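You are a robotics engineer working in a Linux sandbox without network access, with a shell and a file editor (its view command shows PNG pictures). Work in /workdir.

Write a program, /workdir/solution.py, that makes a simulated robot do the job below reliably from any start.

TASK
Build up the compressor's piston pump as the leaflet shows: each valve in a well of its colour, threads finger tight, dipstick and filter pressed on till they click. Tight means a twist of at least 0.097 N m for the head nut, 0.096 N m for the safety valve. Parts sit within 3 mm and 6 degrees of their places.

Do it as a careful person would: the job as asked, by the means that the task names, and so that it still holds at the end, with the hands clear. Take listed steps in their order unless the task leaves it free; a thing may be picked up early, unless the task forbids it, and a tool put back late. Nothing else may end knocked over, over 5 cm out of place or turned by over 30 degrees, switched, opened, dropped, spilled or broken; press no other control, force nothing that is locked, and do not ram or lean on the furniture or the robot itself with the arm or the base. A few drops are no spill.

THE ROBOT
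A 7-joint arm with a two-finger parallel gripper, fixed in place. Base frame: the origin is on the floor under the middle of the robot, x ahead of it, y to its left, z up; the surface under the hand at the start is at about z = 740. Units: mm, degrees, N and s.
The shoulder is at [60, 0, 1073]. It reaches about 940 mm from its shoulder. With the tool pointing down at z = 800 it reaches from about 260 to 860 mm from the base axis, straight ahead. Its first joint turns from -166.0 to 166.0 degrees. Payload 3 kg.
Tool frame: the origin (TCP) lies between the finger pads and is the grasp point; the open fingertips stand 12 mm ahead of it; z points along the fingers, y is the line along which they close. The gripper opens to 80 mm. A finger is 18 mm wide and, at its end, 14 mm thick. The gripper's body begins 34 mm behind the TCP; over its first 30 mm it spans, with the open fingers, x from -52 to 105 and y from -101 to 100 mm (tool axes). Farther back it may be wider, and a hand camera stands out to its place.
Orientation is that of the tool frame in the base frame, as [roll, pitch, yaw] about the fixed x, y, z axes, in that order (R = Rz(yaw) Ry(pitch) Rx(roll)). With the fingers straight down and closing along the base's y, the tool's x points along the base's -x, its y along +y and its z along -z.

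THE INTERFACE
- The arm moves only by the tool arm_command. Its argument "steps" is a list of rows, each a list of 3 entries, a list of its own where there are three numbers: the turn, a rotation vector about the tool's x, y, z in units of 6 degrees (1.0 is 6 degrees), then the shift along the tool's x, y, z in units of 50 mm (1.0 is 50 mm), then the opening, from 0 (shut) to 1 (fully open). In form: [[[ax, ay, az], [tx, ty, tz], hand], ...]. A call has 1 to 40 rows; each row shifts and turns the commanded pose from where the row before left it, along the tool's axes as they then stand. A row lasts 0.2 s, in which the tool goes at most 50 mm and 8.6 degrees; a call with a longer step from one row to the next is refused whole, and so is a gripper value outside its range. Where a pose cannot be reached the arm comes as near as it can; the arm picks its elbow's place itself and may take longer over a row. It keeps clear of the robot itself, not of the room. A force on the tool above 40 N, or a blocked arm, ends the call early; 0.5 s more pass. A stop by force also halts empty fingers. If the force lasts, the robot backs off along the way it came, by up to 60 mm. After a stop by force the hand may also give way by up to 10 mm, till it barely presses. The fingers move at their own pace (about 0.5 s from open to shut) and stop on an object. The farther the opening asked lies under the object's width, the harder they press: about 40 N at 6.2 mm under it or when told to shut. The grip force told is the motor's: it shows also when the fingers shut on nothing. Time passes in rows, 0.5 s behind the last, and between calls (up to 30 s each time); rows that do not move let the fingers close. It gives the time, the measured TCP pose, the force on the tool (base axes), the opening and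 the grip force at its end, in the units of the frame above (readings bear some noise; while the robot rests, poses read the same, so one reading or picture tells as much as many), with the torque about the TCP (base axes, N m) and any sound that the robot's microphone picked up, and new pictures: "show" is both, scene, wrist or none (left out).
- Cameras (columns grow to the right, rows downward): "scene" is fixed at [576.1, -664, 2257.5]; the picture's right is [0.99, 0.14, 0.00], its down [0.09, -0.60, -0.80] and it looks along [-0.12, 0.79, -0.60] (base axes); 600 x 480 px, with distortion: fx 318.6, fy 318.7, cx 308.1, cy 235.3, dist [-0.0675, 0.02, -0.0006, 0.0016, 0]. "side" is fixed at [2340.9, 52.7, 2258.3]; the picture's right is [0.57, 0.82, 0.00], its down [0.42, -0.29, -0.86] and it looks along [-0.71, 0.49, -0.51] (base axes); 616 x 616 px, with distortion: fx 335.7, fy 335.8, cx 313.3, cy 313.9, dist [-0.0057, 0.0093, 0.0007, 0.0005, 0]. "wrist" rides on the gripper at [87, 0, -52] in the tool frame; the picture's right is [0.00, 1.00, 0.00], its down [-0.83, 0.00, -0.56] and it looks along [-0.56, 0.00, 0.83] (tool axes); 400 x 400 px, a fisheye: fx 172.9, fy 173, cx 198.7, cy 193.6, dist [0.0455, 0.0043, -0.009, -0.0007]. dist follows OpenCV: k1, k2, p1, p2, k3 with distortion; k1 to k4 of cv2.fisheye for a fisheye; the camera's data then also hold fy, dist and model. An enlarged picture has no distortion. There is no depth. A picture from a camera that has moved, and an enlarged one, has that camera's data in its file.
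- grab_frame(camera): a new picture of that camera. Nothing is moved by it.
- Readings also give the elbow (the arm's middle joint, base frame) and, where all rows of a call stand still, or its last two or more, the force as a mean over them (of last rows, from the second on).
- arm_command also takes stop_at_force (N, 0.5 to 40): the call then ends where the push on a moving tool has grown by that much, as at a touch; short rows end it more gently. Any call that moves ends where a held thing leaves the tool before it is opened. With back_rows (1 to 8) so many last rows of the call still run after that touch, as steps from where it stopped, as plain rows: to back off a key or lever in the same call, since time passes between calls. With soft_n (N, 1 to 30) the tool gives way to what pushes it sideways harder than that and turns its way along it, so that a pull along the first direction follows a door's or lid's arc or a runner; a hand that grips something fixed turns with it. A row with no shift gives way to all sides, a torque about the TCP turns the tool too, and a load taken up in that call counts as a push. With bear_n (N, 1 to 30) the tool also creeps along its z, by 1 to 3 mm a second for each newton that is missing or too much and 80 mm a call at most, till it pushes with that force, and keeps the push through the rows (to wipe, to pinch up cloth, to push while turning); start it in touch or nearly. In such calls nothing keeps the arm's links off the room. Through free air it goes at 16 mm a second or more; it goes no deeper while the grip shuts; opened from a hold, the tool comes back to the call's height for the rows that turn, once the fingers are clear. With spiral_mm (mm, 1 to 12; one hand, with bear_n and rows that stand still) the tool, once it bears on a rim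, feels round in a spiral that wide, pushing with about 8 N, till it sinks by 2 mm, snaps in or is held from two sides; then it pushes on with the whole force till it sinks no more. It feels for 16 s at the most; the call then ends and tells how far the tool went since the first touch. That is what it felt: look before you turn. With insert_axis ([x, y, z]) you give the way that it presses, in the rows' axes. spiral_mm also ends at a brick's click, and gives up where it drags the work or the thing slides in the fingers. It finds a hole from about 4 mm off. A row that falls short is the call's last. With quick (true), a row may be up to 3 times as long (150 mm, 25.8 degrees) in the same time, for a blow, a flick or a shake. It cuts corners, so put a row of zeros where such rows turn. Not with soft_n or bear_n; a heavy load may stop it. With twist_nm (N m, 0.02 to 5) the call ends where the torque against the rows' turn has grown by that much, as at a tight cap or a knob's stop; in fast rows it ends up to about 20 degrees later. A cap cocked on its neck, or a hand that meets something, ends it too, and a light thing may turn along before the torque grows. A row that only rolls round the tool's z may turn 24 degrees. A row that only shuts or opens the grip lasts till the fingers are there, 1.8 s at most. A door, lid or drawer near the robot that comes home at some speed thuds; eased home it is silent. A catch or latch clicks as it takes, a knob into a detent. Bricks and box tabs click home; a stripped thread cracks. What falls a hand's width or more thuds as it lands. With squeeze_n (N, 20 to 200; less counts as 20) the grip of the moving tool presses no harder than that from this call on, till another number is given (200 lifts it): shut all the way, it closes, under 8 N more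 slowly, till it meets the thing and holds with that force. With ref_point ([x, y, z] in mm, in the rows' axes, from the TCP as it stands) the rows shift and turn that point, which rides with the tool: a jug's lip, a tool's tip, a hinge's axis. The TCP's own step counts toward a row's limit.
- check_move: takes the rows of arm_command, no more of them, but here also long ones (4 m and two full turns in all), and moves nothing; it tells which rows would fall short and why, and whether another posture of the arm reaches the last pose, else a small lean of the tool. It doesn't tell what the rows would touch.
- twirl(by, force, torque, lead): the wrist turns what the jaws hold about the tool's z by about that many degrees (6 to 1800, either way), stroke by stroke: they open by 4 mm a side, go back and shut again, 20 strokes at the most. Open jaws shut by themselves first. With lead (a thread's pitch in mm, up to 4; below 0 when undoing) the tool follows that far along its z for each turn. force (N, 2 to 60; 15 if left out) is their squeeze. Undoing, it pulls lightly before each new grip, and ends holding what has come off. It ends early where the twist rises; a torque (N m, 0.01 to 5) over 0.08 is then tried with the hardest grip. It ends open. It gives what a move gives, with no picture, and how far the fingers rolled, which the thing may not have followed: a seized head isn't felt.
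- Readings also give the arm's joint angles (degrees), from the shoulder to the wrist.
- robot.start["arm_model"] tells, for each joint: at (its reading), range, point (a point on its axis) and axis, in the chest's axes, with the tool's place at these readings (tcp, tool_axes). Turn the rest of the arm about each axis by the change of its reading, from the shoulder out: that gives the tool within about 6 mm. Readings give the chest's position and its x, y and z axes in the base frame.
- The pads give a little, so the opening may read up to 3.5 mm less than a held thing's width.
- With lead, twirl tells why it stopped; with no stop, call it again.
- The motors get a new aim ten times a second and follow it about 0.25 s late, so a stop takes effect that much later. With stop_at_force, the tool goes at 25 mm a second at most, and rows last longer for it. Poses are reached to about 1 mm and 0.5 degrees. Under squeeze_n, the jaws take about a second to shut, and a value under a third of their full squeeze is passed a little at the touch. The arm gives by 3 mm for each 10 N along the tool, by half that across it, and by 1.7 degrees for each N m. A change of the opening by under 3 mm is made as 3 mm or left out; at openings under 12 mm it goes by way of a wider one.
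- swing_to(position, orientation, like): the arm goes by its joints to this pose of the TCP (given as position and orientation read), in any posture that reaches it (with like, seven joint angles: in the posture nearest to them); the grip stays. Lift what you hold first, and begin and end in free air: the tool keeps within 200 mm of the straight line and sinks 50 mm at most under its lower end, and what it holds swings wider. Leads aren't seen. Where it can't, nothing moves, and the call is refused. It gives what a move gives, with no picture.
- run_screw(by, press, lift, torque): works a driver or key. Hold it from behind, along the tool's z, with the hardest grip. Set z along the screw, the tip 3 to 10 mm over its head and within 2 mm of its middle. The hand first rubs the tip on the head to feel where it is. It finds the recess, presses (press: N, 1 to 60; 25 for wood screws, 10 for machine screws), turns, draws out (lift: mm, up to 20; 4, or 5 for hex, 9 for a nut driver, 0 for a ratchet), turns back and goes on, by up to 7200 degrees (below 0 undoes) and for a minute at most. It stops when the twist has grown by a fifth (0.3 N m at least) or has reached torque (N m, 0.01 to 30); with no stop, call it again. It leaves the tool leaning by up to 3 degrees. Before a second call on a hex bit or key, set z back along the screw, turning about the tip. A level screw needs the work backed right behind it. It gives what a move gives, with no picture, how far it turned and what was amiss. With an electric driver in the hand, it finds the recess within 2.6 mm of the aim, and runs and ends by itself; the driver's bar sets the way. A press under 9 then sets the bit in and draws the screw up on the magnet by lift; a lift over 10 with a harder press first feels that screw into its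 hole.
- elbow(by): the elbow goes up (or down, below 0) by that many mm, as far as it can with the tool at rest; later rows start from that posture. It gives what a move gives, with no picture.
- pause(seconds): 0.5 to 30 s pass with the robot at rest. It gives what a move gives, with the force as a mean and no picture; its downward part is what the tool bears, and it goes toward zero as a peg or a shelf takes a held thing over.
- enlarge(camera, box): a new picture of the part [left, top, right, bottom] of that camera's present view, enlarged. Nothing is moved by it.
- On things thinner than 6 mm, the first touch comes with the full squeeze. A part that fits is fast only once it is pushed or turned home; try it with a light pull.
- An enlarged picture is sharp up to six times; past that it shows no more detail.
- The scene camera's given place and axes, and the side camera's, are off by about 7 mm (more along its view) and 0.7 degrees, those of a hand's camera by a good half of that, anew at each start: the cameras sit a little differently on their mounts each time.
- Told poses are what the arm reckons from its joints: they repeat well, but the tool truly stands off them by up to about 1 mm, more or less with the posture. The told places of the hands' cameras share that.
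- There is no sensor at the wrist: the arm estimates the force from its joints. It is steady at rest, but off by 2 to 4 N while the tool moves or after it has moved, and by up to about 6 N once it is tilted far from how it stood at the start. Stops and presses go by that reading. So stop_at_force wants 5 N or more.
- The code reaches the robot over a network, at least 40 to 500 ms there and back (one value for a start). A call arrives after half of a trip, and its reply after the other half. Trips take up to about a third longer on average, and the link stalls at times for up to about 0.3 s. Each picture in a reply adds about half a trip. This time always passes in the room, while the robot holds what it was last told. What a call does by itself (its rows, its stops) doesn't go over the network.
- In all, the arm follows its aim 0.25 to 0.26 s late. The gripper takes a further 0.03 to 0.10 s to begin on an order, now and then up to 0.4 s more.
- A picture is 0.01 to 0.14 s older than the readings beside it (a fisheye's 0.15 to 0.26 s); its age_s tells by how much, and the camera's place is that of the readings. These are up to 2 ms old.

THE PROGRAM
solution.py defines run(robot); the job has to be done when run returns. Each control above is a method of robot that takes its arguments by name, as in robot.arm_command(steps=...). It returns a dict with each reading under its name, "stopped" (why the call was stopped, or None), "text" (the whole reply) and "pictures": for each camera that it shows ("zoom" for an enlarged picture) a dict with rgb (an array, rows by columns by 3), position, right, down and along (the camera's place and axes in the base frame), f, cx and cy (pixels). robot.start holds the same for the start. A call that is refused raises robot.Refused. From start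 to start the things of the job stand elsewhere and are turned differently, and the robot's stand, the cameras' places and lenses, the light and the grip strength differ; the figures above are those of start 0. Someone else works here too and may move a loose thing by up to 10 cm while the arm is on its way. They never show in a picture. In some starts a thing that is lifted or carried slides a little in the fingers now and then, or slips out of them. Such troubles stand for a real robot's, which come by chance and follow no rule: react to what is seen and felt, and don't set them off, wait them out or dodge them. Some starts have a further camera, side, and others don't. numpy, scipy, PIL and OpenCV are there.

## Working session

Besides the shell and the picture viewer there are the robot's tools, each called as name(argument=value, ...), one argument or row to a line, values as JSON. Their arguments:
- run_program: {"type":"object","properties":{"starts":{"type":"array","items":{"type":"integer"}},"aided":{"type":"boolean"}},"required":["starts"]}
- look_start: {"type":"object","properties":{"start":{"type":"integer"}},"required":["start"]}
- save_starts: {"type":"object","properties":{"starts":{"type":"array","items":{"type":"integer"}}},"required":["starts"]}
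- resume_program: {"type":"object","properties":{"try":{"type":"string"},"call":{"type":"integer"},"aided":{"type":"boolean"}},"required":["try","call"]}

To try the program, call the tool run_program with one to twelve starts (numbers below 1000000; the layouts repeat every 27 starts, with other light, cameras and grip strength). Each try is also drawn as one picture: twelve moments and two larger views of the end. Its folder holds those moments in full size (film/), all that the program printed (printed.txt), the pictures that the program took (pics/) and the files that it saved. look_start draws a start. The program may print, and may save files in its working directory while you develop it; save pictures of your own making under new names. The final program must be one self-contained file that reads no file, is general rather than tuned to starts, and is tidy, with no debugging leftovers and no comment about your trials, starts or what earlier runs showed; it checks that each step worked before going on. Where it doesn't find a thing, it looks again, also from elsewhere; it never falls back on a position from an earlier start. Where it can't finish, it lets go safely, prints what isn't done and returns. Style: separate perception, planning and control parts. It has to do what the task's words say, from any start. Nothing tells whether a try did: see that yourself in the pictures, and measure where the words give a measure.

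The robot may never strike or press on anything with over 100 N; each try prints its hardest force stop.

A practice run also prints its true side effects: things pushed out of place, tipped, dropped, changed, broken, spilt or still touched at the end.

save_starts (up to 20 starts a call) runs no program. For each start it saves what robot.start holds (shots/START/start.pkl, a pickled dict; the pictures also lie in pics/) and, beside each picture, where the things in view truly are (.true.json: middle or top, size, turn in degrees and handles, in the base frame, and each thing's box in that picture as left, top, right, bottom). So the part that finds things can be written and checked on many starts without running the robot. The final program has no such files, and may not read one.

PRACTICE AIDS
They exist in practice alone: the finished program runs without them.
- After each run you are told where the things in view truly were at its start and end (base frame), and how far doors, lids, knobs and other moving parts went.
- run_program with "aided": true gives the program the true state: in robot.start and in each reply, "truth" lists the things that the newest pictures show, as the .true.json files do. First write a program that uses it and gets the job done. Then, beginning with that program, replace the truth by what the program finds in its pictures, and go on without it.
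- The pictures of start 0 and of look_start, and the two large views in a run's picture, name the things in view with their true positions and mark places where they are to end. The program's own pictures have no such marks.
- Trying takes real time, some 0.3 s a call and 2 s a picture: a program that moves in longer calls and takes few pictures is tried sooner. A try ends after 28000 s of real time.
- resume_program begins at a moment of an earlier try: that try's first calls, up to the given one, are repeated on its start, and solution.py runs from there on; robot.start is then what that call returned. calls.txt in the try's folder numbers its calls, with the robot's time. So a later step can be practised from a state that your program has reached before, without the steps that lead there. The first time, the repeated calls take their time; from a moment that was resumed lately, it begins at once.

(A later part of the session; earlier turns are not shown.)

```bash
cd /workdir && cat src/e_planning.py
```

```text
# ======================================================================================
# Planning
# ======================================================================================

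ALOFT = 1035.0  # the tool travels at this height, over everything on the bench,
ALOFT_RADIUS = 700.0  # and no farther than this from the shoulder
SCREW_LIFT = 2.2  # a screwed part is turned this much higher up than it is taken
SEATED = 2.0  # a part that is no farther over its seat than this sits in it
EASY_TWIST = 45.0  # the middle of the wrist's range, as a twist against the arm's bearing


def radius_of(point):
    return np.hypot(*(point - SHOULDER)[:2])


def polar_pose(angle, radius, height, twist=0.0, lean=0.0):
    """A tool pose as seen from the shoulder. A lean above zero points the fingers outward."""
    position = SHOULDER * (1, 1, 0) + radius * heading(angle) + height * Z
    return Pose(position, turn(angle * Z) @ turn(-lean * Y) @ fingers_down(twist))


def twist_of(tool):
    """How far the hand is turned about its fingers, against the arm's bearing."""
    upright = turn(swing(tool.R[:, 2], -Z)) @ tool.R
    return wrap(bearing(-upright[:, 0]) - bearing(tool.p - SHOULDER) - EASY_TWIST) + EASY_TWIST


def poses_between(start, goal, spacing=15.0, degrees=8.0):
    """Poses on the straight way to a goal, with the hand turning the way that the wrist can."""
    ends = np.array([np.r_[tool.p, swing(-Z, tool.R[:, 2]), bearing(tool.p - SHOULDER) + twist_of(tool)]
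                     for tool in (start, goal)])
    change = ends[1] - ends[0]
    count = max(np.hypot(*change[:2]) / spacing, np.linalg.norm(change[3:]) / degrees)
    return [Pose(row[:3], turn(row[3:6]) @ fingers_down(row[6]))
            for row in np.linspace(*ends, int(count) + 2)]


class Kinematics:
    """The arm's chain of joints, and its postures with the elbow up."""

    MARGIN = 6.0
    LEAST_BEND = 32.0  # an elbow that is straighter than this follows badly

    def __init__(self, start):
        model = start["arm_model"]
        chest = Pose(start["chest position"], np.array(start["chest axes"]).T)
        self.zero, self.range = np.array(model["at"]), np.array(model["range"], float)
        self.range += (self.MARGIN, -self.MARGIN)
        self.range[3, 0] = self.LEAST_BEND
        self.points, self.axes = chest @ model["point"], np.array(model["axis"]) @ chest.R.T
        self.tool = chest @ Pose(model["tcp"], np.array(model["tool_axes"]).T)

    def chain(self, angles):
        """The joints' points and axes, and the tool's pose, at these angles."""
        moved, points, axes = Pose(), [], []
        for point, axis, change in zip(self.points, self.axes, np.radians(angles - self.zero)):
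            points.append(moved @ point)
            axes.append(moved.R @ axis)
            rotation = cv2.Rodrigues(axis * change)[0]
            moved = moved @ Pose(point - rotation @ point, rotation)
        return np.array(points), np.array(axes), moved @ self.tool

    def posture(self, tool):
        """The joint angles for a tool pose, or None where it is out of easy reach."""
        angles = np.array([bearing(tool.p - SHOULDER), 20, 0, 100, 0, 60, -twist_of(tool)])
        free = [0, 1, 3, 4, 5, 6]
        for _ in range(25):
            points, axes, reached = self.chain(angles)
            miss = np.r_[(tool.p - reached.p) / 300, cv2.Rodrigues(tool.R @ reached.R.T)[0][:, 0]]
            if np.abs(miss).max() < 1e-3:
                within = (angles >= self.range[:, 0]) & (angles <= self.range[:, 1])
                is_singular = abs(angles[5]) < 12 and abs(angles[4]) > 30
                return angles if within.all() and not is_singular else None
            slopes = np.c_[np.cross(axes, reached.p - points) / 300, axes][free]
            step = np.degrees(np.linalg.solve(slopes @ slopes.T + 1e-4 * np.eye(6), slopes @ miss))
            angles[free] += step / max(1.0, np.abs(step).max() / 20)
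        return None

    def wrist_skin(self, angles):
        """Points all over the wrist and the forearm."""
        points, axes, _ = self.chain(angles)
        along = axes[4] * np.sign(axes[4] @ (points[3] - points[5]))
        return Pose(points[5], np.c_[along, np.cross(axes[5], along), axes[5]]) @ WRIST_SKIN

    def ascent(self, tool):
        """The way from a pose up to where the arm may swing, and the posture there, or None."""
        straight = (tool.shifted(max(0.0, z - tool.p[2]) * Z) for z in (970, 930, 890))
        clear = next((pose for pose in straight if self.posture(pose) is not None), None)
        inward = -heading(bearing(tool.p - SHOULDER))
        for shift in (0, 40, -40, 80, -80, -120, 130, -170) if clear else ():
            shift += max(0.0, radius_of(tool.p) - ALOFT_RADIUS)
            above = tool.shifted(shift * inward + max(0.0, ALOFT - tool.p[2]) * Z)
            angles = self.posture(above)
            if angles is not None:
                return clear, above, angles
        return None


@dataclass(eq=False)
class Grasp:
    """The tool's pose in a part's frame, the part's width there, and what speaks against it."""
    pose: Pose
    width: float
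    cost: float
    floor: float  # the fingertips stay this far over the part's lowest point
    roll: float  # the hand comes in tipped sideways by this much
    skew: float  # the part turns by this much as the jaws shut on it,
    rake: float  # and one finger draws it this far to the middle

    @property
    def opening(self):
        return self.width + 11 + 2 * abs(self.rake)

    def settled(self, part):
        """The pose that a part takes as the jaws shut."""
        return part.pose @ Pose.level((0, 0, 0), self.skew) @ Pose(self.rake * Y)

    def at(self, part):
        """The tool's pose on a part."""
        tool, reach = self.settled(part) @ self.pose @ Pose(axes=turn(self.roll * X)), self.opening / 2 + 14
        tips = tool @ dots((-9, 9), (-reach, reach), FINGERTIP)
        return tool.shifted(max(0.0, part.bottom + self.floor - tips[:, 2].min()) * Z)

    def hold(self, part):
        """The part's pose in the tool's frame once the jaws have shut."""
        return Pose((self.settled(part).inverse() @ self.at(part).p) * (1, 0, 1), self.pose.R).inverse()


def grasps(height, width, leans=(0,), shifts=(0,), rolls=(0,), skews=(0,), rakes=(0,), floors=(1.5,),
           azimuths=(0,), cost=0):
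    """All grasps with these leans, shifts, rolls, skews and rakes, each either way."""
    signed = [sorted({sign * value for value in values for sign in (1, -1)})
              for values in (leans, shifts, rolls, skews, rakes)]
    found = []
    for lean, shift, roll, skew, rake, floor, azimuth in itertools.product(*signed, floors, azimuths):
        pose = Pose((shift, 0, height), fingers_down(azimuth) @ turn(lean * Y))
        oddness = (8 * abs(shift) / width + abs(roll) / 2 + abs(skew) / 8 + 2 * abs(rake) ** 0.5
                   + 2 * floors.index(floor))
        found.append(Grasp(pose, width, cost + oddness, floor, roll, skew, rake))
    return found


def slab_grasps(height, *args, **options):
    return grasps(height, 56, *args, azimuths=(0, 180), **options)


def side_on(choices):
    """The grasps in which the hand camera does not look along the part's axis."""
    return [grasp for grasp in choices if abs(unit(grasp.pose @ CAMERA[0].pose.p - grasp.pose.p)[2]) < 0.88]


@dataclass(eq=False)
class Step:
    """One part and how it is fitted. Heights count from its seat."""
    kind: Kind
    seat: tuple  # in the pump's frame
    entry: float  # the height at which the part may first touch
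    rest: float  # the height to which it is lowered
    fitting: list  # the grasps with which it can be fitted
    spare: list  # the grasps with which it can be moved to a better place, or set upright
    squeeze: float = 40.0
    gap: float = 5.0  # how far each finger opens when it lets go
    finish: str = "lay"  # or "press" or "screw"
    turns: int = 0  # the length of its thread
    twist: float = 0.0  # what counts as tight, in N m

    def height_in(self, seat, pose):
        """How high a part with this pose is over its seat, or infinity if it is aside or askew."""
        off = seat.inverse() @ pose
        is_turned = self.kind.period == 360 and abs(off.yaw) > 4
        return np.inf if np.hypot(*off.p[:2]) > 2.2 or off.tilt > 4.5 or is_turned else abs(off.p[2])


def leaflet_steps():
    """The leaflet's steps in their order."""
    slight, steep, any_lean = range(0, 50, 5), range(36, 145, 9), range(0, 181, 6)
    gasket = [*slab_grasps(7, (0, 10, 20, 30), (0, 10, 20), (0, 4), floors=(-6,)),
              *slab_grasps(0, (33,), (0, 8), floors=(0,), cost=4),
              *slab_grasps(0, (0, 20), (0, 8), floors=(0,), cost=16)]
    astray = gasket + slab_grasps(7, slight, (0, 25, 50), floors=(-6, 0), cost=16)
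    dipstick = [*grasps(20, 14, steep), *grasps(2, 20, steep, floors=(2, 7.5), cost=2),
                *grasps(-23, 3.7, steep, floors=(3,), cost=5)]
    valve = grasps(8, 19, any_lean, (0, 3), floors=(1.5, 7.5)) + grasps(8, 19, any_lean, rakes=(22,))
    nut = [*grasps(6, 13, any_lean, (0, 3), skews=(0, 15, 30)),
           *grasps(6, 13, any_lean, skews=(0, 30), rakes=(25,))]
    return [
        Step(COPPER_KIND, (0, 0, 0), STUD_TOP, 8, gasket, astray, squeeze=20),
        Step(DIPSTICK_KIND, OIL_HOLE, 36, 1.5, side_on(grasps(22, 14, (50, 57, 64, 85, 90, 95))),
             side_on(dipstick), squeeze=200, finish="press"),
        Step(PLATE_KIND, (0, 0, 1.5), STUD_TOP - 1.5, 0, slab_grasps(14, (0, 12)),
             slab_grasps(8, any_lean, (0, 20, 38, 52), (0, 4), rakes=(0, 6), floors=(1.5, 4))),
        *[Step(VALVE_KINDS["blue" if y > 0 else "red"], (x, y, 5.5), 6, 0, grasps(19.5, 17), valve, gap=2)
          for x, y in WELLS],
        Step(MINT_KIND, (0, 0, 11.5), STUD_TOP - 11.5, 8, gasket, astray, squeeze=20),
        Step(HEAD_KIND, (0, 0, 13), STUD_TOP - 13, 0, slab_grasps(25) + slab_grasps(27, (12,)),
             slab_grasps(25, range(0, 181, 8), (0, 15, 30), (0, 5, 10)), squeeze=200),
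        *[Step(NUT_KIND, (x, y, 39), STUD_TOP - 39, 8.2, grasps(13.5, 13), nut, gap=2.75,
               finish="screw", turns=6, twist=0.097)
          for x, y in STUDS],
        Step(SAFETY_KIND, (BOSS, 0, 44), 8.2, 3.6,
             [*grasps(24, 17, range(0, 36, 7), rolls=(0, 7), skews=(0, 15), floors=(12,)),
              *grasps(21, 17, range(45, 91, 9), skews=(30,), cost=2)],
             grasps(17, 17, steep, skews=(30,)) + grasps(31, 13, any_lean, skews=(0, 30), cost=3),
             gap=3, finish="screw", turns=3, twist=0.096),
        Step(BASE_KIND, (SPIGOT, 0, 55), 12.2, 1.5, grasps(23.5, 19), grasps(6, 49, any_lean),
             squeeze=200, finish="press"),
        Step(ELEMENT_KIND, (SPIGOT, 0, 60.3), 12.7, 0, grasps(22, 36),
             grasps(13, 36, any_lean, floors=(1.5, 8)), squeeze=20),
        Step(COVER_KIND, (SPIGOT, 0, 60.3), 22, 1.5, grasps(20, 50),
             grasps(15, 50, any_lean, floors=(1.5, 8)), squeeze=200, finish="press")]


@dataclass
class Plan:
    """A part is taken as if it had the pose source, for its seat at the pose target or to be put down."""
    grasp: Grasp
    source: Pose
    target: Pose = None


def alike(pose, period):
    """The poses in which a thing with this period is the same as in this one."""
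    return [pose @ Pose.level((0, 0, 0), yaw) for yaw in np.arange(0, 360, period or 15)]


def best_of(rated):
    """Of pairs of a rating (or None) and a choice, the one that is rated best, or two Nones."""
    return max((pair for pair in rated if pair[0] is not None), key=lambda pair: pair[0],
               default=(None, None))


def release(kind, hold, opening):
    """How best to let go of a part so held, on the bench: a cost, the hand's lean and the part's drop.

    A part that has fallen over is turned as far upright as the hand can lean, and tips the rest.
    """
    leans = np.arange(-90, 91, 1.5)
    ups = (fingers_down(0) @ turn(np.outer(leans, Y)))[:, 2]
    skin = hand_skin(opening)[::3]
    lowest = (skin @ ups.T - np.where(skin[:, 2:] > -7, 0.5, 5)).min(0)
    drops = np.maximum((hold @ kind.shape.skin(3) @ ups.T).min(0) - lowest, 0)
    tilts = np.degrees(np.arccos(np.clip(ups @ hold.R[:, 2], -1, 1)))
    rests = np.array([look.resting.tilt for look in kind.looks])
    goal = rests.max() if kind.lies else 0
    results = goal if kind.lies else rests[np.abs(tilts[:, None] + 15 - rests).argmin(1)]
    costs = np.abs(results - goal) / 3 + np.abs(tilts - results) / 6 + drops / 2 + np.abs(leans) / 20
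    best = np.argmin(costs)
    return costs[best], leans[best], drops[best]


def rests_so(kind, pose, level):
    """Whether a part that is let go in this pose will stay as it is."""
    return (Body(kind.shape, pose).bottom < level + 7
            and any(abs(look.resting.tilt - pose.tilt) < 4 for look in kind.looks))


class Planner:
    """Chooses poses of the hand that are in reach and clear of everything in the scene."""

    AMPLE = 12.0  # more room round the hand than this is no better
    BEST = 6 * AMPLE ** 0.5
    HEADROOM = 18.0  # what is carried keeps this far over other things

    def __init__(self, kinematics, scene):
        self.kinematics, self.scene = kinematics, scene

    def rate(self, tool, opening, part=None, least=1.2):
        """How good a pose of the hand is, or None where it will not do."""
        skin = hand_skin(opening)
        points = tool @ skin
        if np.min(points[:, 2] - np.where(skin[:, 2] > -7, -1, 2.5)) < self.scene.level:
            return None
        room = self.scene.room(points, self.AMPLE, part)
        angles = self.kinematics.posture(tool) if room >= least else None
        if angles is None or self.kinematics.ascent(tool) is None:
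            return None
        points = self.kinematics.wrist_skin(angles)
        wrist_room = min(self.scene.room(points, 2 * self.AMPLE, part),
                         points[:, 2].min() - self.scene.level)
        if wrist_room < 3:
            return None
        return 6 * np.sqrt(np.clip(room, 0.01, wrist_room / 2)) - (abs(twist_of(tool) - EASY_TWIST) / 90) ** 3

    def ways(self, part, choices):
        """The grasps that come from above, each with its cost and the part in the turns that suit it."""
        pose, period = part.pose, part.kind.period
        if period == ROUND:
            is_lying = abs(pose.R[2, 2]) < 0.94
            side = np.cross(Z, pose.R[:, 2]) if is_lying else self.scene.pump.pose.R[:, 1]
            pose, period = pose @ Pose.level((0, 0, 0), bearing(side @ pose.R) - 90), 180 * is_lying
        guises = [Body(part.shape, guise) for guise in alike(pose, period)]
        verticals, found = np.array([guise.pose.R[2] for guise in guises]), []
        for grasp in choices:
            ups = verticals @ turn(grasp.skew * Z) @ grasp.pose.R
            suits = (ups[:, 2] < -0.4) & (np.abs(ups[:, 1]) < 0.4)
            if suits.any():
                lean = np.degrees(np.arccos(min(1.0, -ups[suits, 2].mean())))
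                found.append((grasp.cost + lean / 4, grasp, list(itertools.compress(guises, suits))))
        return found

    def taking(self, part, grasp, guises):
        """The rating of the best of these turns of a part for a grasp, and that one."""
        def rate(guise):
            tool = grasp.at(guise)
            if part.room(tool @ hand_skin(grasp.opening), 2) < 0.5:
                return None
            return self.rate(tool, grasp.opening, part)
        return best_of((rate(guise), guise) for guise in guises)

    def stroke(self, step, seat):
        """Where the hand begins its strokes on a screwed part, and how far it can roll in each."""
        grasp = step.fitting[0]
        tools = [seat @ Pose(grasp.pose.p + SCREW_LIFT * Z, fingers_down(-angle))
                 for angle in range(0, 360, 10)]
        ratings = np.array([self.rate(tool, grasp.width + 2 * step.gap, least=0.2) or 0 for tool in tools])
        return best_of((rating + span / 30 if rating > 0 else None, (tool, span))
                       for first, tool in enumerate(tools) for span in (60, 120, 180, 240)
                       for rating in [np.roll(ratings, -first)[:span // 10 + 1].min()])[1]

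    def seating(self, step, seat, part, width, hold):
        """The rating of the best of the poses that a part so held may have in its seat, and that one."""
        poses = alike(seat, 360 if step.kind.period == 360 else 6 if step.gap < 3 else 15)
        if step.finish == "screw" and hold.R[2, 2] < -0.999:
            stroke = self.stroke(step, seat)
            poses = [Pose(seat.p, turn((stroke[0] @ hold).yaw * Z))] if stroke else poses
        return best_of((self.rate(pose @ Pose(step.rest * Z) @ hold.inverse(), width + 2 * step.gap, part, 0.2),
                        pose) for pose in poses)

    def fitting(self, part, step, seat):
        """The best plan to take a part from where it is straight to its seat, or None."""
        best, plan = -np.inf, None
        for cost, grasp, guises in sorted(self.ways(part, step.fitting), key=lambda way: way[0]):
            taken, guise = self.taking(part, grasp, guises) if best < self.BEST - cost else (None, None)
            if taken is not None and best < taken - cost:
                seated, target = self.seating(step, seat, part, grasp.width, grasp.hold(guise))
                if seated is not None and best < min(taken, seated + 6) - cost:
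                    best, plan = min(taken, seated + 6) - cost, Plan(grasp, guise.pose, target)
        return plan

    def moving(self, part, step):
        """The best plan to take a part so that it can be put down in a better way, or None."""
        ways = [(cost + release(part.kind, grasp.hold(guises[0]), grasp.opening)[0], grasp, guises)
                for cost, grasp, guises in self.ways(part, step.spare)]
        best, plan = -np.inf, None
        for cost, grasp, guises in sorted(ways, key=lambda way: way[0]):
            taken, guise = self.taking(part, grasp, guises) if best < self.BEST - cost else (None, None)
            if taken is not None and best < taken - cost:
                best, plan = taken - cost, Plan(grasp, guise.pose)
        return plan

    def placing(self, part, hold, opening, step, seat):
        """A pose on bare bench for a part so held, if possible one from which it can be fitted."""
        _, lean, drop = release(part.kind, hold, opening)
        spots = np.array([polar_pose(angle, radius, self.scene.level).p
                          for angle in range(-60, 121, 3) for radius in range(470, 701, 25)])
        room = Relief(self.scene, part).room(spots) - 0.6 * part.shape.radius
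        merits = np.where(room > 10, np.minimum(room, 60) - apart(spots, part.middle) / 20, -np.inf)
        fallback = None
        for _ in range(16):
            spot = spots[np.argmax(merits)]
            merits[apart(spots, spot) < 45] -= 1000
            rated = []
            for azimuth, lift in itertools.product(range(0, 360, 30), (0, 15) if drop > 10 else (0,)):
                body = Body(part.shape, Pose(axes=fingers_down(azimuth) @ turn(lean * Y)) @ hold)
                body.pose = body.pose.shifted(spot + (drop + lift) * Z - (*body.middle[:2], body.bottom))
                if self.scene.room(body.pose @ body.shape.skin(8), 10, part) >= 10:
                    rating = self.rate(body.pose @ hold.inverse(), opening, part, 6)
                    rated += [(rating - lift / 5, body)] if rating else []
            for _, body in sorted(rated, key=lambda pair: -pair[0])[:2]:
                fallback = fallback or body.pose
                if not rests_so(part.kind, body.pose, self.scene.level) or self.fitting(
                        Thing(part.shape, body.pose, part.kind), step, seat):
                    return body.pose
        return fallback

    def dragging(self, part):
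        """Where the fingertips can bear on a part and the shift that draws it clear, or None."""
        scene, relief, skin = self.scene, Relief(self.scene, part), part.pose @ part.shape.skin(6)
        least, shifts = min(scene.room(skin, 1, part), 0) - 2, []
        for shift in (length * heading(angle) for angle in range(0, 360, 20) for length in (40, 80)):
            rooms = [scene.room(skin + share * shift, 70, part) for share in (0.2, 0.4, 0.7, 1)]
            end = part.middle + shift
            if min(rooms) > least and relief.room(end[None])[0] > 0:
                shifts.append((np.mean(rooms) - max(0, abs(radius_of(end) - 580) - 120) / 4, shift))
        tops = skin[~part.hides(skin + 0.5 * Z, part.middle + 5000 * Z)]
        tops, touches = tops[np.argsort(apart(tops, part.middle))][::1 + len(tops) // 12], []
        for top, azimuth, lean, aside in itertools.product(
                tops, range(0, 360, 30), (0, -15, -22, -30, -45, 20), (0, 6)):
            axes = scene.pump.pose.R @ fingers_down(azimuth) @ turn(lean * Y)
            tool = Pose(top, axes) @ Pose((aside, 0, -FINGERTIP))
            while part.room(tool @ hand_skin(2), 1) < 0.5:
                tool = tool.shifted(2 * Z)
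            touches.append((abs(lean) / 5 + aside / 3 + apart(top, part.middle) / 4, tool))
        best, way = -np.inf, None
        for cost, tool in sorted(touches, key=lambda touch: touch[0]):
            rating = best < self.BEST - cost and self.rate(tool, 2, part)
            for _, shift in sorted(shifts, key=lambda pair: -pair[0])[:6] if rating else ():
                if best < rating - cost and self.rate(tool.shifted(shift), 2, part, 3):
                    best, way = rating - cost, (tool, shift)
        return way

    def awkward(self, steps):
        """The parts, each with its step, that could not go straight to their seats in their turn."""
        scene = copy.copy(self.scene)
        scene.loose, scene.fitted = list(scene.loose), list(scene.fitted)
        ahead, found = Planner(self.kinematics, scene), []
        for step in steps:
            seat = scene.pump.pose @ Pose(step.seat)
            parts = scene.of_kind(step.kind)
            part = next((part for part in parts if ahead.fitting(part, step, seat)), None)
            if parts and part is None:
                part = parts[0]
                found.append((part, step))
            scene.loose = [other for other in scene.loose if other is not part]
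            scene.fitted.append(Thing(step.kind.shape, seat, step.kind))
        return found

    def carrying(self, start, goal, part, hold, width):
        """A way for the hand and what it holds, or None.

        It keeps low up to some point, and from there on high enough for the rest. Of such ways it
        is the one on which a part that slips out would come to the least harm.
        """
        skin = np.vstack([hand_skin(width), hold @ part.shape.skin(4)])
        outline = hold @ part.shape.skin(np.inf)
        tight, wide = Relief(self.scene, part), Relief(self.scene, part, 10)

        def harm(way):
            points = np.array([tool @ outline for tool in way])
            risks = np.clip(1 - tight.room(points.reshape(-1, 3)) / 70, 0, 1).reshape(len(way), -1).mean(1)
            middles = points.mean(1)
            lengths = np.linalg.norm(np.diff(middles, axis=0), axis=1)
            return lengths @ ((middles[:, 2] - self.scene.level) * (1 + 4 * risks))[1:]

        def climb(tool, height):
            heights = np.linspace(tool.p[2], height, 2 + int(abs(height - tool.p[2]) / 20))
            return [Pose((*tool.p[:2], z), tool.R) for z in heights[1:-1]]

        def by_way_of(stop, heights_of):
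            low, high = poses_between(start, stop), poses_between(stop, goal)
            heights = heights_of(low + high)
            if None in heights:
                return None
            heights = minimum_filter1d(maximum_filter1d(heights, 7), 5)
            rest = np.maximum.accumulate(heights[len(low):][::-1])[::-1]
            low = [Pose((*tool.p[:2], z), tool.R) for tool, z in zip(low, heights)]
            high = [Pose((*tool.p[:2], z), tool.R) for tool, z in zip(high, rest)]
            return [start, *climb(start, heights[0]), *low, *climb(low[-1], rest[0]), *high]

        def roughly(route):
            return [tool.p[2] + wide.depth(tool @ outline) + self.HEADROOM for tool in route]

        def exactly(route):
            return [self.lowest(tool, skin, wide if k else tight) for k, tool in enumerate(route)]

        spots = goal.p + dots(range(-315, 316, 45), range(-315, 316, 45), 0)
        spots = spots[tight.room(spots + goal.R @ outline.mean(0)) > 35]
        stops = [Pose(spot, goal.R) for spot in (goal.p, start.p, *spots)]
        stops.sort(key=lambda stop: harm(by_way_of(stop, roughly)))
        ways = filter(None, (by_way_of(stop, exactly) for stop in stops[:8] + [goal]))
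        return min(ways, key=harm, default=None)

    def lowest(self, tool, skin, relief):
        """The least height at which the tool and the wrist are clear and in reach here, or None."""
        tool = tool.shifted((relief.depth(tool @ skin) + self.HEADROOM) * Z)
        for _ in range(6):
            angles = self.kinematics.posture(tool)
            lift = 25 if angles is None else relief.depth(self.kinematics.wrist_skin(angles)) + self.HEADROOM
            if lift < 1:
                return tool.p[2]
            tool = tool.shifted(lift * Z)
        return None

    def viewpoint(self, target, mount, twist=0.0):
        """A pose, high up, from which the hand camera looks down on a point of the bench."""
        rated = []
        for azimuth in bearing(target - SHOULDER) + np.arange(-90, 181, 45):
            for lean in (34, 24, 12, 0, -12):
                axes = fingers_down(azimuth) @ turn(lean * Y)
                along, offset = axes @ mount.R[:, 2], axes @ mount.p
                distance = max(390, (ALOFT + offset[2] - target[2]) / -along[2])
                tool = Pose(target - distance * along - offset, axes)
                if radius_of(tool.p) <= ALOFT_RADIUS:
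                    rated.append((lean - abs(wrap(twist_of(tool) - twist)) / 12, tool))
        rated.sort(key=lambda pair: -pair[0])
        return next((tool for _, tool in rated if self.rate(tool, FULL_OPENING, least=10)), None)

    def closeups(self, thing):
        """Up to two poses from which the hand camera sees a thing well, each from another side."""
        points = thing.middle + (thing.corners() - thing.middle) * (1, 1, 0) + 4 * Z
        others, rated = self.scene.bodies(thing), []
        for azimuth, height in itertools.product(range(0, 360, 30), (80, 130, 190)):
            tool = Pose(thing.middle + height * Z, fingers_down(azimuth))
            rating = self.rate(tool, FULL_OPENING, least=10)
            if rating:
                hidden = np.any([body.hides(points, tool @ CAMERA[0].pose.p) for body in others], axis=0)
                rated.append((rating - 30 * hidden.mean() - height / 30, tool))
        first = best_of(rated)[1]
        second = best_of((rating + min(tool.angle_to(first), 90) / 5, tool)
                         for rating, tool in rated if tool.angle_to(first) > 45)[1]
        return [tool for tool in (first, second) if tool]
```

```bash
cd /workdir && cat src/f_control.py src/g_scout.py
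```

```text
# ======================================================================================
# Control
# ======================================================================================

ROLL = 23.0  # the most that the hand rolls about its fingers in one row


class Trouble(Exception):
    """A step did not go as planned."""


class Lost(Trouble):
    """A part is not where it was thought to be."""


class Missing(Lost):
    """The hand came for a part in vain."""


class Unfinished(Exception):
    """The job cannot be taken any further."""


class OutOfReach(Trouble):
    """The arm cannot get to a pose."""


def rows_through(start, poses, opening, step=40.0, degrees=8.0):
    """The rows of arm_command that take the tool straight from one pose to the next."""
    rows = []
    for goal in poses:
        rotation = turn_vector(start.R.T @ goal.R)
        count = max(1, int(np.ceil(max(np.linalg.norm(goal.p - start.p) / step,
                                       np.linalg.norm(rotation) / degrees))))
        for k in range(count):
            shift = (start.R @ turn(rotation * k / count)).T @ (goal.p - start.p) / count
            rows.append([(rotation / count / 6).tolist(), (shift / 50).tolist(),
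                         float(opening / FULL_OPENING)])
        start = goal
    return rows


class Arm:
    """Moves the tool and the fingers, and keeps the latest readings."""

    def __init__(self, robot):
        self.robot, self.kinematics = robot, Kinematics(robot.start)
        self.sounds = ""
        self.read(robot.start)
        self.aim = self.pose
        self.opening_aim = FULL_OPENING

    def read(self, reply):
        self.reply = reply
        axes = Rotation.from_euler("xyz", reply["orientation"], degrees=True).as_matrix()
        self.pose = Pose(reply["position"], axes)
        self.opening = reply["opening"]
        self.force = np.array(reply["ft_force"])
        self.sounds += str(reply.get("heard") or "")

    def call(self, control, **arguments):
        """Runs a control that moves the arm. Returns why it was stopped, or None."""
        try:
            self.read(control(**arguments))
        except self.robot.Refused as refusal:
            self.aim = self.pose
            raise OutOfReach(f"a move was refused: {refusal}") from None
        stopped = self.reply["stopped"] or ("it fell short" if "out of reach" in self.reply["text"] else None)
        if stopped:
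            self.aim = self.pose
            if "left the tool" in stopped:
                raise Lost("it slipped out of the fingers")
        return stopped

    def send(self, rows, **options):
        for first in range(0, len(rows), 40):
            stopped = self.call(self.robot.arm_command, steps=rows[first:first + 40], show="none", **options)
            if stopped:
                return stopped
        return None

    def follow(self, poses, step=40.0, degrees=8.0, rest=0, **options):
        """Goes through these poses. Returns why it was stopped, or None."""
        start, self.aim = self.aim, poses[-1]
        poses = [*poses] + [poses[-1]] * rest
        return self.send(rows_through(start, poses, self.opening_aim, step, degrees), **options)

    def move(self, *poses, **options):
        """Goes through these poses in free air."""
        stopped = self.follow(poses, rest=2, **options)
        miss, twist = np.linalg.norm(self.pose.p - self.aim.p), self.pose.angle_to(self.aim)
        if miss > 2.5 or twist > 1.5:
            self.aim = self.pose
        if stopped or miss > 12 or twist > 5:
            raise Trouble(f"the arm did not get through: {stopped or 'it fell short'}")

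    def bear(self, shift, force, **options):
        """Keeps up a downward push through a shift, or on the spot."""
        self.follow([self.aim.shifted(shift)], step=4, rest=4, bear_n=force,
                    insert_axis=(-self.aim.R[2]).tolist(), **options)
        self.aim = self.pose

    def rise(self):
        if self.pose.p[2] < ALOFT - 20:
            way = self.kinematics.ascent(self.aim)
            self.follow(way[:2] if way else [self.aim.shifted((ALOFT - self.aim.p[2]) * Z)], rest=2)
            self.aim = self.pose
        if self.pose.p[2] < ALOFT - 70:
            raise Trouble("the arm did not get up")

    def swing_to(self, goal, angles):
        axes = goal.R @ turn((0.01, 0.01, 0))  # roll and yaw are not defined at a pitch of just 90
        orientation = Rotation.from_matrix(axes).as_euler("xyz", degrees=True)
        stopped = self.call(self.robot.swing_to, position=goal.p.tolist(),
                            orientation=orientation.tolist(), like=angles.tolist())
        self.aim = self.pose
        if stopped:
            raise Trouble(f"the arm did not get through: {stopped}")

    def travel(self, goal):
        """Goes up, across and down again, and arrives with the elbow up."""
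        way = self.kinematics.ascent(goal)
        if way is None:
            raise OutOfReach("a pose is out of reach")
        clear, above, angles = way
        self.rise()
        try:
            self.swing_to(above, angles)
        except OutOfReach:
            for angle in np.linspace(bearing(self.pose.p - SHOULDER), angles[0], 4):
                via = polar_pose(angle, 520, ALOFT + 50, EASY_TWIST)
                self.swing_to(via, self.kinematics.posture(via))
            self.swing_to(above, angles)
        if np.linalg.norm(goal.p - above.p) > 1:
            self.move(clear, goal)

    def lag(self, pose):
        """What has to be added to an aim for the tool to be there, if it now has this pose."""
        return np.r_[self.aim.p - pose.p, turn_vector(self.aim.R @ pose.R.T)]

    def set_opening(self, width, squeeze=200):
        self.opening_aim = min(width, FULL_OPENING)
        self.follow([self.aim], rest=2, squeeze_n=squeeze)

    def stroke(self, end, angle, opening):
        """Shuts the fingers, rolls by an angle to a pose, opens them and rolls back."""
        start, self.aim, self.opening_aim = self.aim, Pose(end.p, self.aim.R), opening
        halfway = end @ Pose.level((0, 0, 0), -angle / 2)
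        rows = rows_through(start, [start, halfway, end, end], 0, degrees=ROLL)
        rows += rows_through(end, [end, halfway, self.aim, self.aim], opening, degrees=ROLL)
        stopped = self.send(rows)
        if stopped:
            raise Trouble(f"a stroke did not get through: {stopped}")

    @property
    def has_heard_a_click(self):
        return "snap" in self.sounds or "click" in self.sounds

    def holds(self, width):
        return self.opening_aim == 0 and abs(self.opening - width + 0.5) < 4


def offset(pose, lag):
    return Pose(pose.p + lag[:3], turn(lag[3:]) @ pose.R)


class Eye:
    """Takes pictures with the hand camera."""

    def __init__(self, robot, arm):
        self.robot, self.arm = robot, arm
        self.lens = robot.start["pictures"]["wrist"]
        self.told_mounts = [arm.pose.inverse() @ self.told_pose(self.lens)]
        self.mount = self.told_mounts[0]

    @staticmethod
    def told_pose(data):
        axes = np.array([data["right"], data["down"], data["along"]]).T
        return Pose(data["position"], Rotation.from_matrix(axes).as_matrix())

    def look(self, points, margin=6.0):
        """An enlarged picture of these points, with a margin in pixels of the plain picture."""
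        rays = (self.arm.pose @ self.mount).inverse() @ np.atleast_2d(points)
        angle = np.arctan2(np.linalg.norm(rays[:, :2], axis=1), rays[:, 2])
        angle = angle * (1 + sum(k * angle ** (2 * n + 2) for n, k in enumerate(self.lens["dist"])))
        centre = np.array([self.lens["cx"], self.lens["cy"]])
        pixels = np.clip(self.lens["f"] * angle[:, None] * unit(rays[:, :2]), -140, 140) + centre
        half = np.clip(np.ptp(pixels, axis=0).max() / 2 + margin, 28, 110)
        middle = np.clip((pixels.min(0) + pixels.max(0)) / 2, centre - 150 + half, centre + 150 - half)
        return self.zoom(np.r_[middle - half, middle + half])

    def zoom(self, box):
        data = self.robot.enlarge(camera="wrist", box=[float(b) for b in box])["pictures"]["zoom"]
        told = self.told_pose(data)
        if len(self.told_mounts) < 12:
            self.told_mounts.append(self.arm.pose.inverse() @ told)
        axes = Rotation.from_matrix([mount.R for mount in self.told_mounts]).mean().as_matrix()
        told_mount = Pose(np.mean([mount.p for mount in self.told_mounts], axis=0), axes)
        opening = self.arm.opening if self.arm.opening < FULL_OPENING - 1 else FULL_OPENING - 0.1
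        return Picture(data, told @ told_mount.inverse(), self.mount, opening)


class Scout:
    """Takes the hand camera where it has to look, and keeps the scene up to date."""

    WIDE = (99, 90, 299, 290)
    FINGERS = (105, 170, 295, 340)
    ROUND_THE_PUMP = [(-390, -110), (-390, 130), (-130, 150), (-130, -140),
                      (130, -140), (130, 150), (390, 130), (390, -110)]
    FARTHER_OUT = [(600, 0), (260, 0), (0, 120), (0, -120), (-260, 0), (-600, 0)]
    SURE, POSSIBLE = 0.45, 0.25  # how well a thing has to fit its pictures

    def __init__(self, arm, eye, scene, planner):
        self.arm, self.eye, self.scene, self.planner = arm, eye, scene, planner
        self.doubts = []  # things that were made out but poorly, each with how well it fitted
        self.misses = []  # things that were not there when the hand came for them

    def view(self, picture):
        return View(picture, self.scene.colour, self.scene.level)

    def go_to(self, tool):
        """Takes the open hand to a pose. Returns whether it got there."""
        self.arm.rise()
        if self.arm.opening_aim < FULL_OPENING:
            self.arm.set_opening(FULL_OPENING)
        try:
            self.arm.travel(tool)
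        except OutOfReach:
            return False
        return True

    def overlook(self, target, twist=0.0):
        """A wide picture of the bench round a point, or None where the arm cannot get one."""
        spot = polar_pose(bearing(target - SHOULDER), np.clip(radius_of(target), 400, 850), self.scene.level)
        tool = self.planner.viewpoint(spot.p, self.eye.mount, twist)
        return self.eye.zoom(self.WIDE) if tool and self.go_to(tool) else None

    def close_pictures(self, thing, margin):
        return [self.eye.look(thing.corners(), margin)
                for tool in self.planner.closeups(thing) if self.go_to(tool)]

    def find_pump(self):
        """Finds the pump, and with it the bench's height and how the camera sits on the hand."""
        middle = bearing(self.arm.pose.p - SHOULDER) / 2
        pictures = []
        for angle in sorted(range(-60, 121, 30), key=lambda angle: abs(angle - middle)):
            target = polar_pose(angle, 550, 0).p
            for least in (0.4, 0.6):
                picture = self.overlook(target)
                if picture is None:
                    break
                if least < 0.5:
                    self.eye.mount = rough_mount(self.eye.zoom(self.FINGERS))[0]
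                    picture.camera = picture.tool @ self.eye.mount
                pictures.append(picture)
                self.scene.colour = bench_colour(pictures)
                likeness, pose = best_of(self.view(picture).spot(PUMP_KIND.looks[0], self.scene.level))
                if pose is None or likeness < least:
                    break
                target = pose.p
            else:
                fits = [locate(Body(PUMP, guess), [picture], (12, 12, 3, 0, 0, 5), slack=2.5)
                        for guess in alike(pose, 180)]
                fits.sort(key=lambda fit: -fit[1])
                if any(self.measure_pump(pose) for pose, agreement in fits if agreement > 0.4):
                    return
        raise Trouble("the pump was not found")

    def measure_pump(self, pose):
        """Looks at the pump from four sides. Returns whether it is there and faces that way."""
        fingers = [self.eye.look(self.arm.pose @ (dots((-9, 9), (40 * side, 54 * side), 3) + z * Z), 4)
                   for side in (1, -1) for z in [np.array([[-9], [9], [9], [-9]])]]
        outline = pose @ np.vstack([dots((-70, 70), (-30, 30), 0), dots((-70, 70), (-30, 30), 50), OIL_HOLE])
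        pictures = [self.eye.look(outline)
                    for azimuth in bearing(pose.p - SHOULDER) + np.array([-50, 20, 90, 160])
                    if self.go_to(Pose(pose.p + 175 * Z + 35 * heading(azimuth), fingers_down(azimuth)))]
        if len(pictures) < 2:
            return False
        pose = locate(Body(PUMP, pose), pictures, (4, 4, 5, 0, 0, 2))[0]
        mount, pose, agreement = calibrate(self.eye.mount, pose, fingers, pictures)
        reversed_agreement = refine(Body(PUMP, alike(pose, 180)[1]), pictures, (1, 1, 1, 0, 0, 1))[1]
        tag('pumpag', ag=agreement[:len(pictures)].mean(), rev=reversed_agreement)
        if agreement[:len(pictures)].mean() < max(0.5, reversed_agreement):
            return False
        self.eye.mount, self.scene.level = mount, pose.p[2] - DECK_HEIGHT
        self.scene.pump = Body(PUMP, pose)
        self.scene.fixtures.append(self.scene.pump)
        return True

    def is_new(self, thing, eye):
        """Whether a thing is lacking, and is not a known one seen again."""
        return self.scene.lacks(thing.kind) and not self.scene.covers(thing.middle[None] + 2.5 * Z, eye)[0]

    def looks_of(self, kind):
        return kind.looks if kind in self.scene.strayed or kind is LEAFLET_KIND else kind.looks[:1]

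    def sightings(self, view, kinds, level):
        """What seems to show of these kinds at a level, the likeliest first."""
        scene, eye = self.scene, view.picture.camera.p

        def is_open(points):
            is_borne = level == scene.level or scene.pump.distance(points * (1, 1, 0) + scene.level * Z) < 1
            return is_borne & (apart(points, SHOULDER) < 1150) & ~scene.covers(points + 3 * Z, eye)
        found = [(likeness, Thing(kind.shape, pose, kind)) for kind in kinds for look in self.looks_of(kind)
                 for likeness, pose in view.spot(look, level, kind.count + 2, is_open)
                 if likeness > (0.55 if kind in scene.strayed else 0.72)]
        return sorted(found, key=lambda pair: -pair[0])

    def examine(self, target, twist, levels):
        """Looks at these levels round a point for the things whose places are not known."""
        scene, picture = self.scene, self.overlook(target, twist)
        if picture is None:
            return
        view, eye, strays, tried = self.view(picture), picture.camera.p, [], []
        scene.map_bench(view)
        for level in levels:
            kinds = [kind for kind in BENCH_KINDS
                     if scene.lacks(kind) and (level == scene.level or kind in scene.strayed)]
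            for likeness, thing in self.sightings(view, kinds, level):
                kind, middle = thing.kind, thing.middle
                if not self.is_new(thing, eye) or any(
                        other.kind is kind and np.linalg.norm(other.middle - middle) < 10 for other in tried):
                    continue
                if kind is LEAFLET_KIND:
                    behind = scene.pump.pose.inverse() @ thing.pose
                    if likeness > 0.87 and behind.p[1] > 100 and abs(behind.yaw) < 20:
                        scene.add(thing)
                    continue
                tried.append(thing)
                zoom = self.view(self.eye.look(thing.corners(), 14))
                fit, thing = make_out(kind, self.looks_of(kind), [zoom], level, middle, scene.bodies())
                tag('confirm', kind=kind.name, wide=likeness, fit=fit, at=middle, level=level)
                if kind in scene.strayed and fit > 0.6 * self.POSSIBLE:
                    strays.append((fit, thing, level))
                else:
                    self.take_in(fit, thing, level)
        for _, thing, level in sorted(strays, key=lambda stray: -stray[0])[:3]:
            if self.is_new(thing, eye):
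                views = [self.view(picture) for picture in self.close_pictures(thing, 30)]
                if views:
                    kind = thing.kind
                    self.take_in(*make_out(kind, kind.looks, views, level, thing.middle, scene.bodies()), level)

    def take_in(self, fit, thing, level):
        """Adds a thing that is borne at a level to the scene or to the doubts, as well as it fits."""
        if thing is None or thing.middle[2] < level - 4.5:
            return
        fit -= 0.1 * sum(miss.kind is thing.kind and np.linalg.norm(miss.middle - thing.middle) < 5
                         for miss in self.misses)
        if fit > self.SURE:
            self.scene.add(thing)
        elif fit > self.POSSIBLE:
            self.doubts.append((fit, thing))

    def search(self, kinds, near=None, levels=()):
        """Looks till nothing of these kinds lacks: near a point, at these levels on the pump, and all over.

        What is still lacking then is taken to be the likeliest of the things that were in doubt.
        """
        scene, self.doubts = self.scene, []
        bench, pump = [scene.level], scene.pump.pose
        spots = [pump @ (x, y, 0) for x, y in self.ROUND_THE_PUMP]
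        looks = []
        if near is not None:
            spots.sort(key=lambda spot: apart(spot, near))
            looks = [(near, twist, bench) for twist in (0, 135)]
            place = 0 if apart(near, pump.p) < 70 else 2
            looks[place:place] = [(pump.p, twist, levels) for twist in (0, 135)]
        looks += [(spot, 0, bench) for spot in spots + [pump @ (x, y, 0) for x, y in self.FARTHER_OUT]]
        looks += [(spot, 135, bench) for spot in spots]
        for look in looks:
            if any(map(scene.lacks, kinds)):
                self.examine(*look)
        for _, thing in sorted(self.doubts, key=lambda pair: -pair[0]):
            if self.is_new(thing, thing.middle + 3 * Z):
                scene.add(thing)

    def inspect(self, part, step, seat):
        """Measures where a part that was let go in its seat has come to sit, if it can be made out."""
        others, spin = self.scene.bodies(part), {360: 1, 60: 30, ROUND: 0}[step.kind.period]
        pose, agreement = locate(part, [self.eye.look(part.corners(), 10)], (1, 1, 4, 2, 2, spin), others)
        tag('inspect', off=np.r_[(seat.inverse() @ pose).p, pose.tilt], agreement=agreement)
        if agreement > 0.5 and step.height_in(seat, pose) < SEATED:
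            return
        pictures = self.close_pictures(part, 16)
        fits = [locate(Body(part.shape, part.pose.shifted(height * Z)), pictures, (2, 2, 6, tilt, tilt, spin), others)
                for height, tilt in [(0, 2), *[(height, 15) for height in np.arange(3, step.entry + 3, 8)]]]
        pose, agreement = max(fits, key=lambda fit: fit[1])
        tag('inspect', off=np.r_[(seat.inverse() @ pose).p, pose.tilt], agreement=agreement)
        if agreement > 0.5:
            part.pose = pose
```

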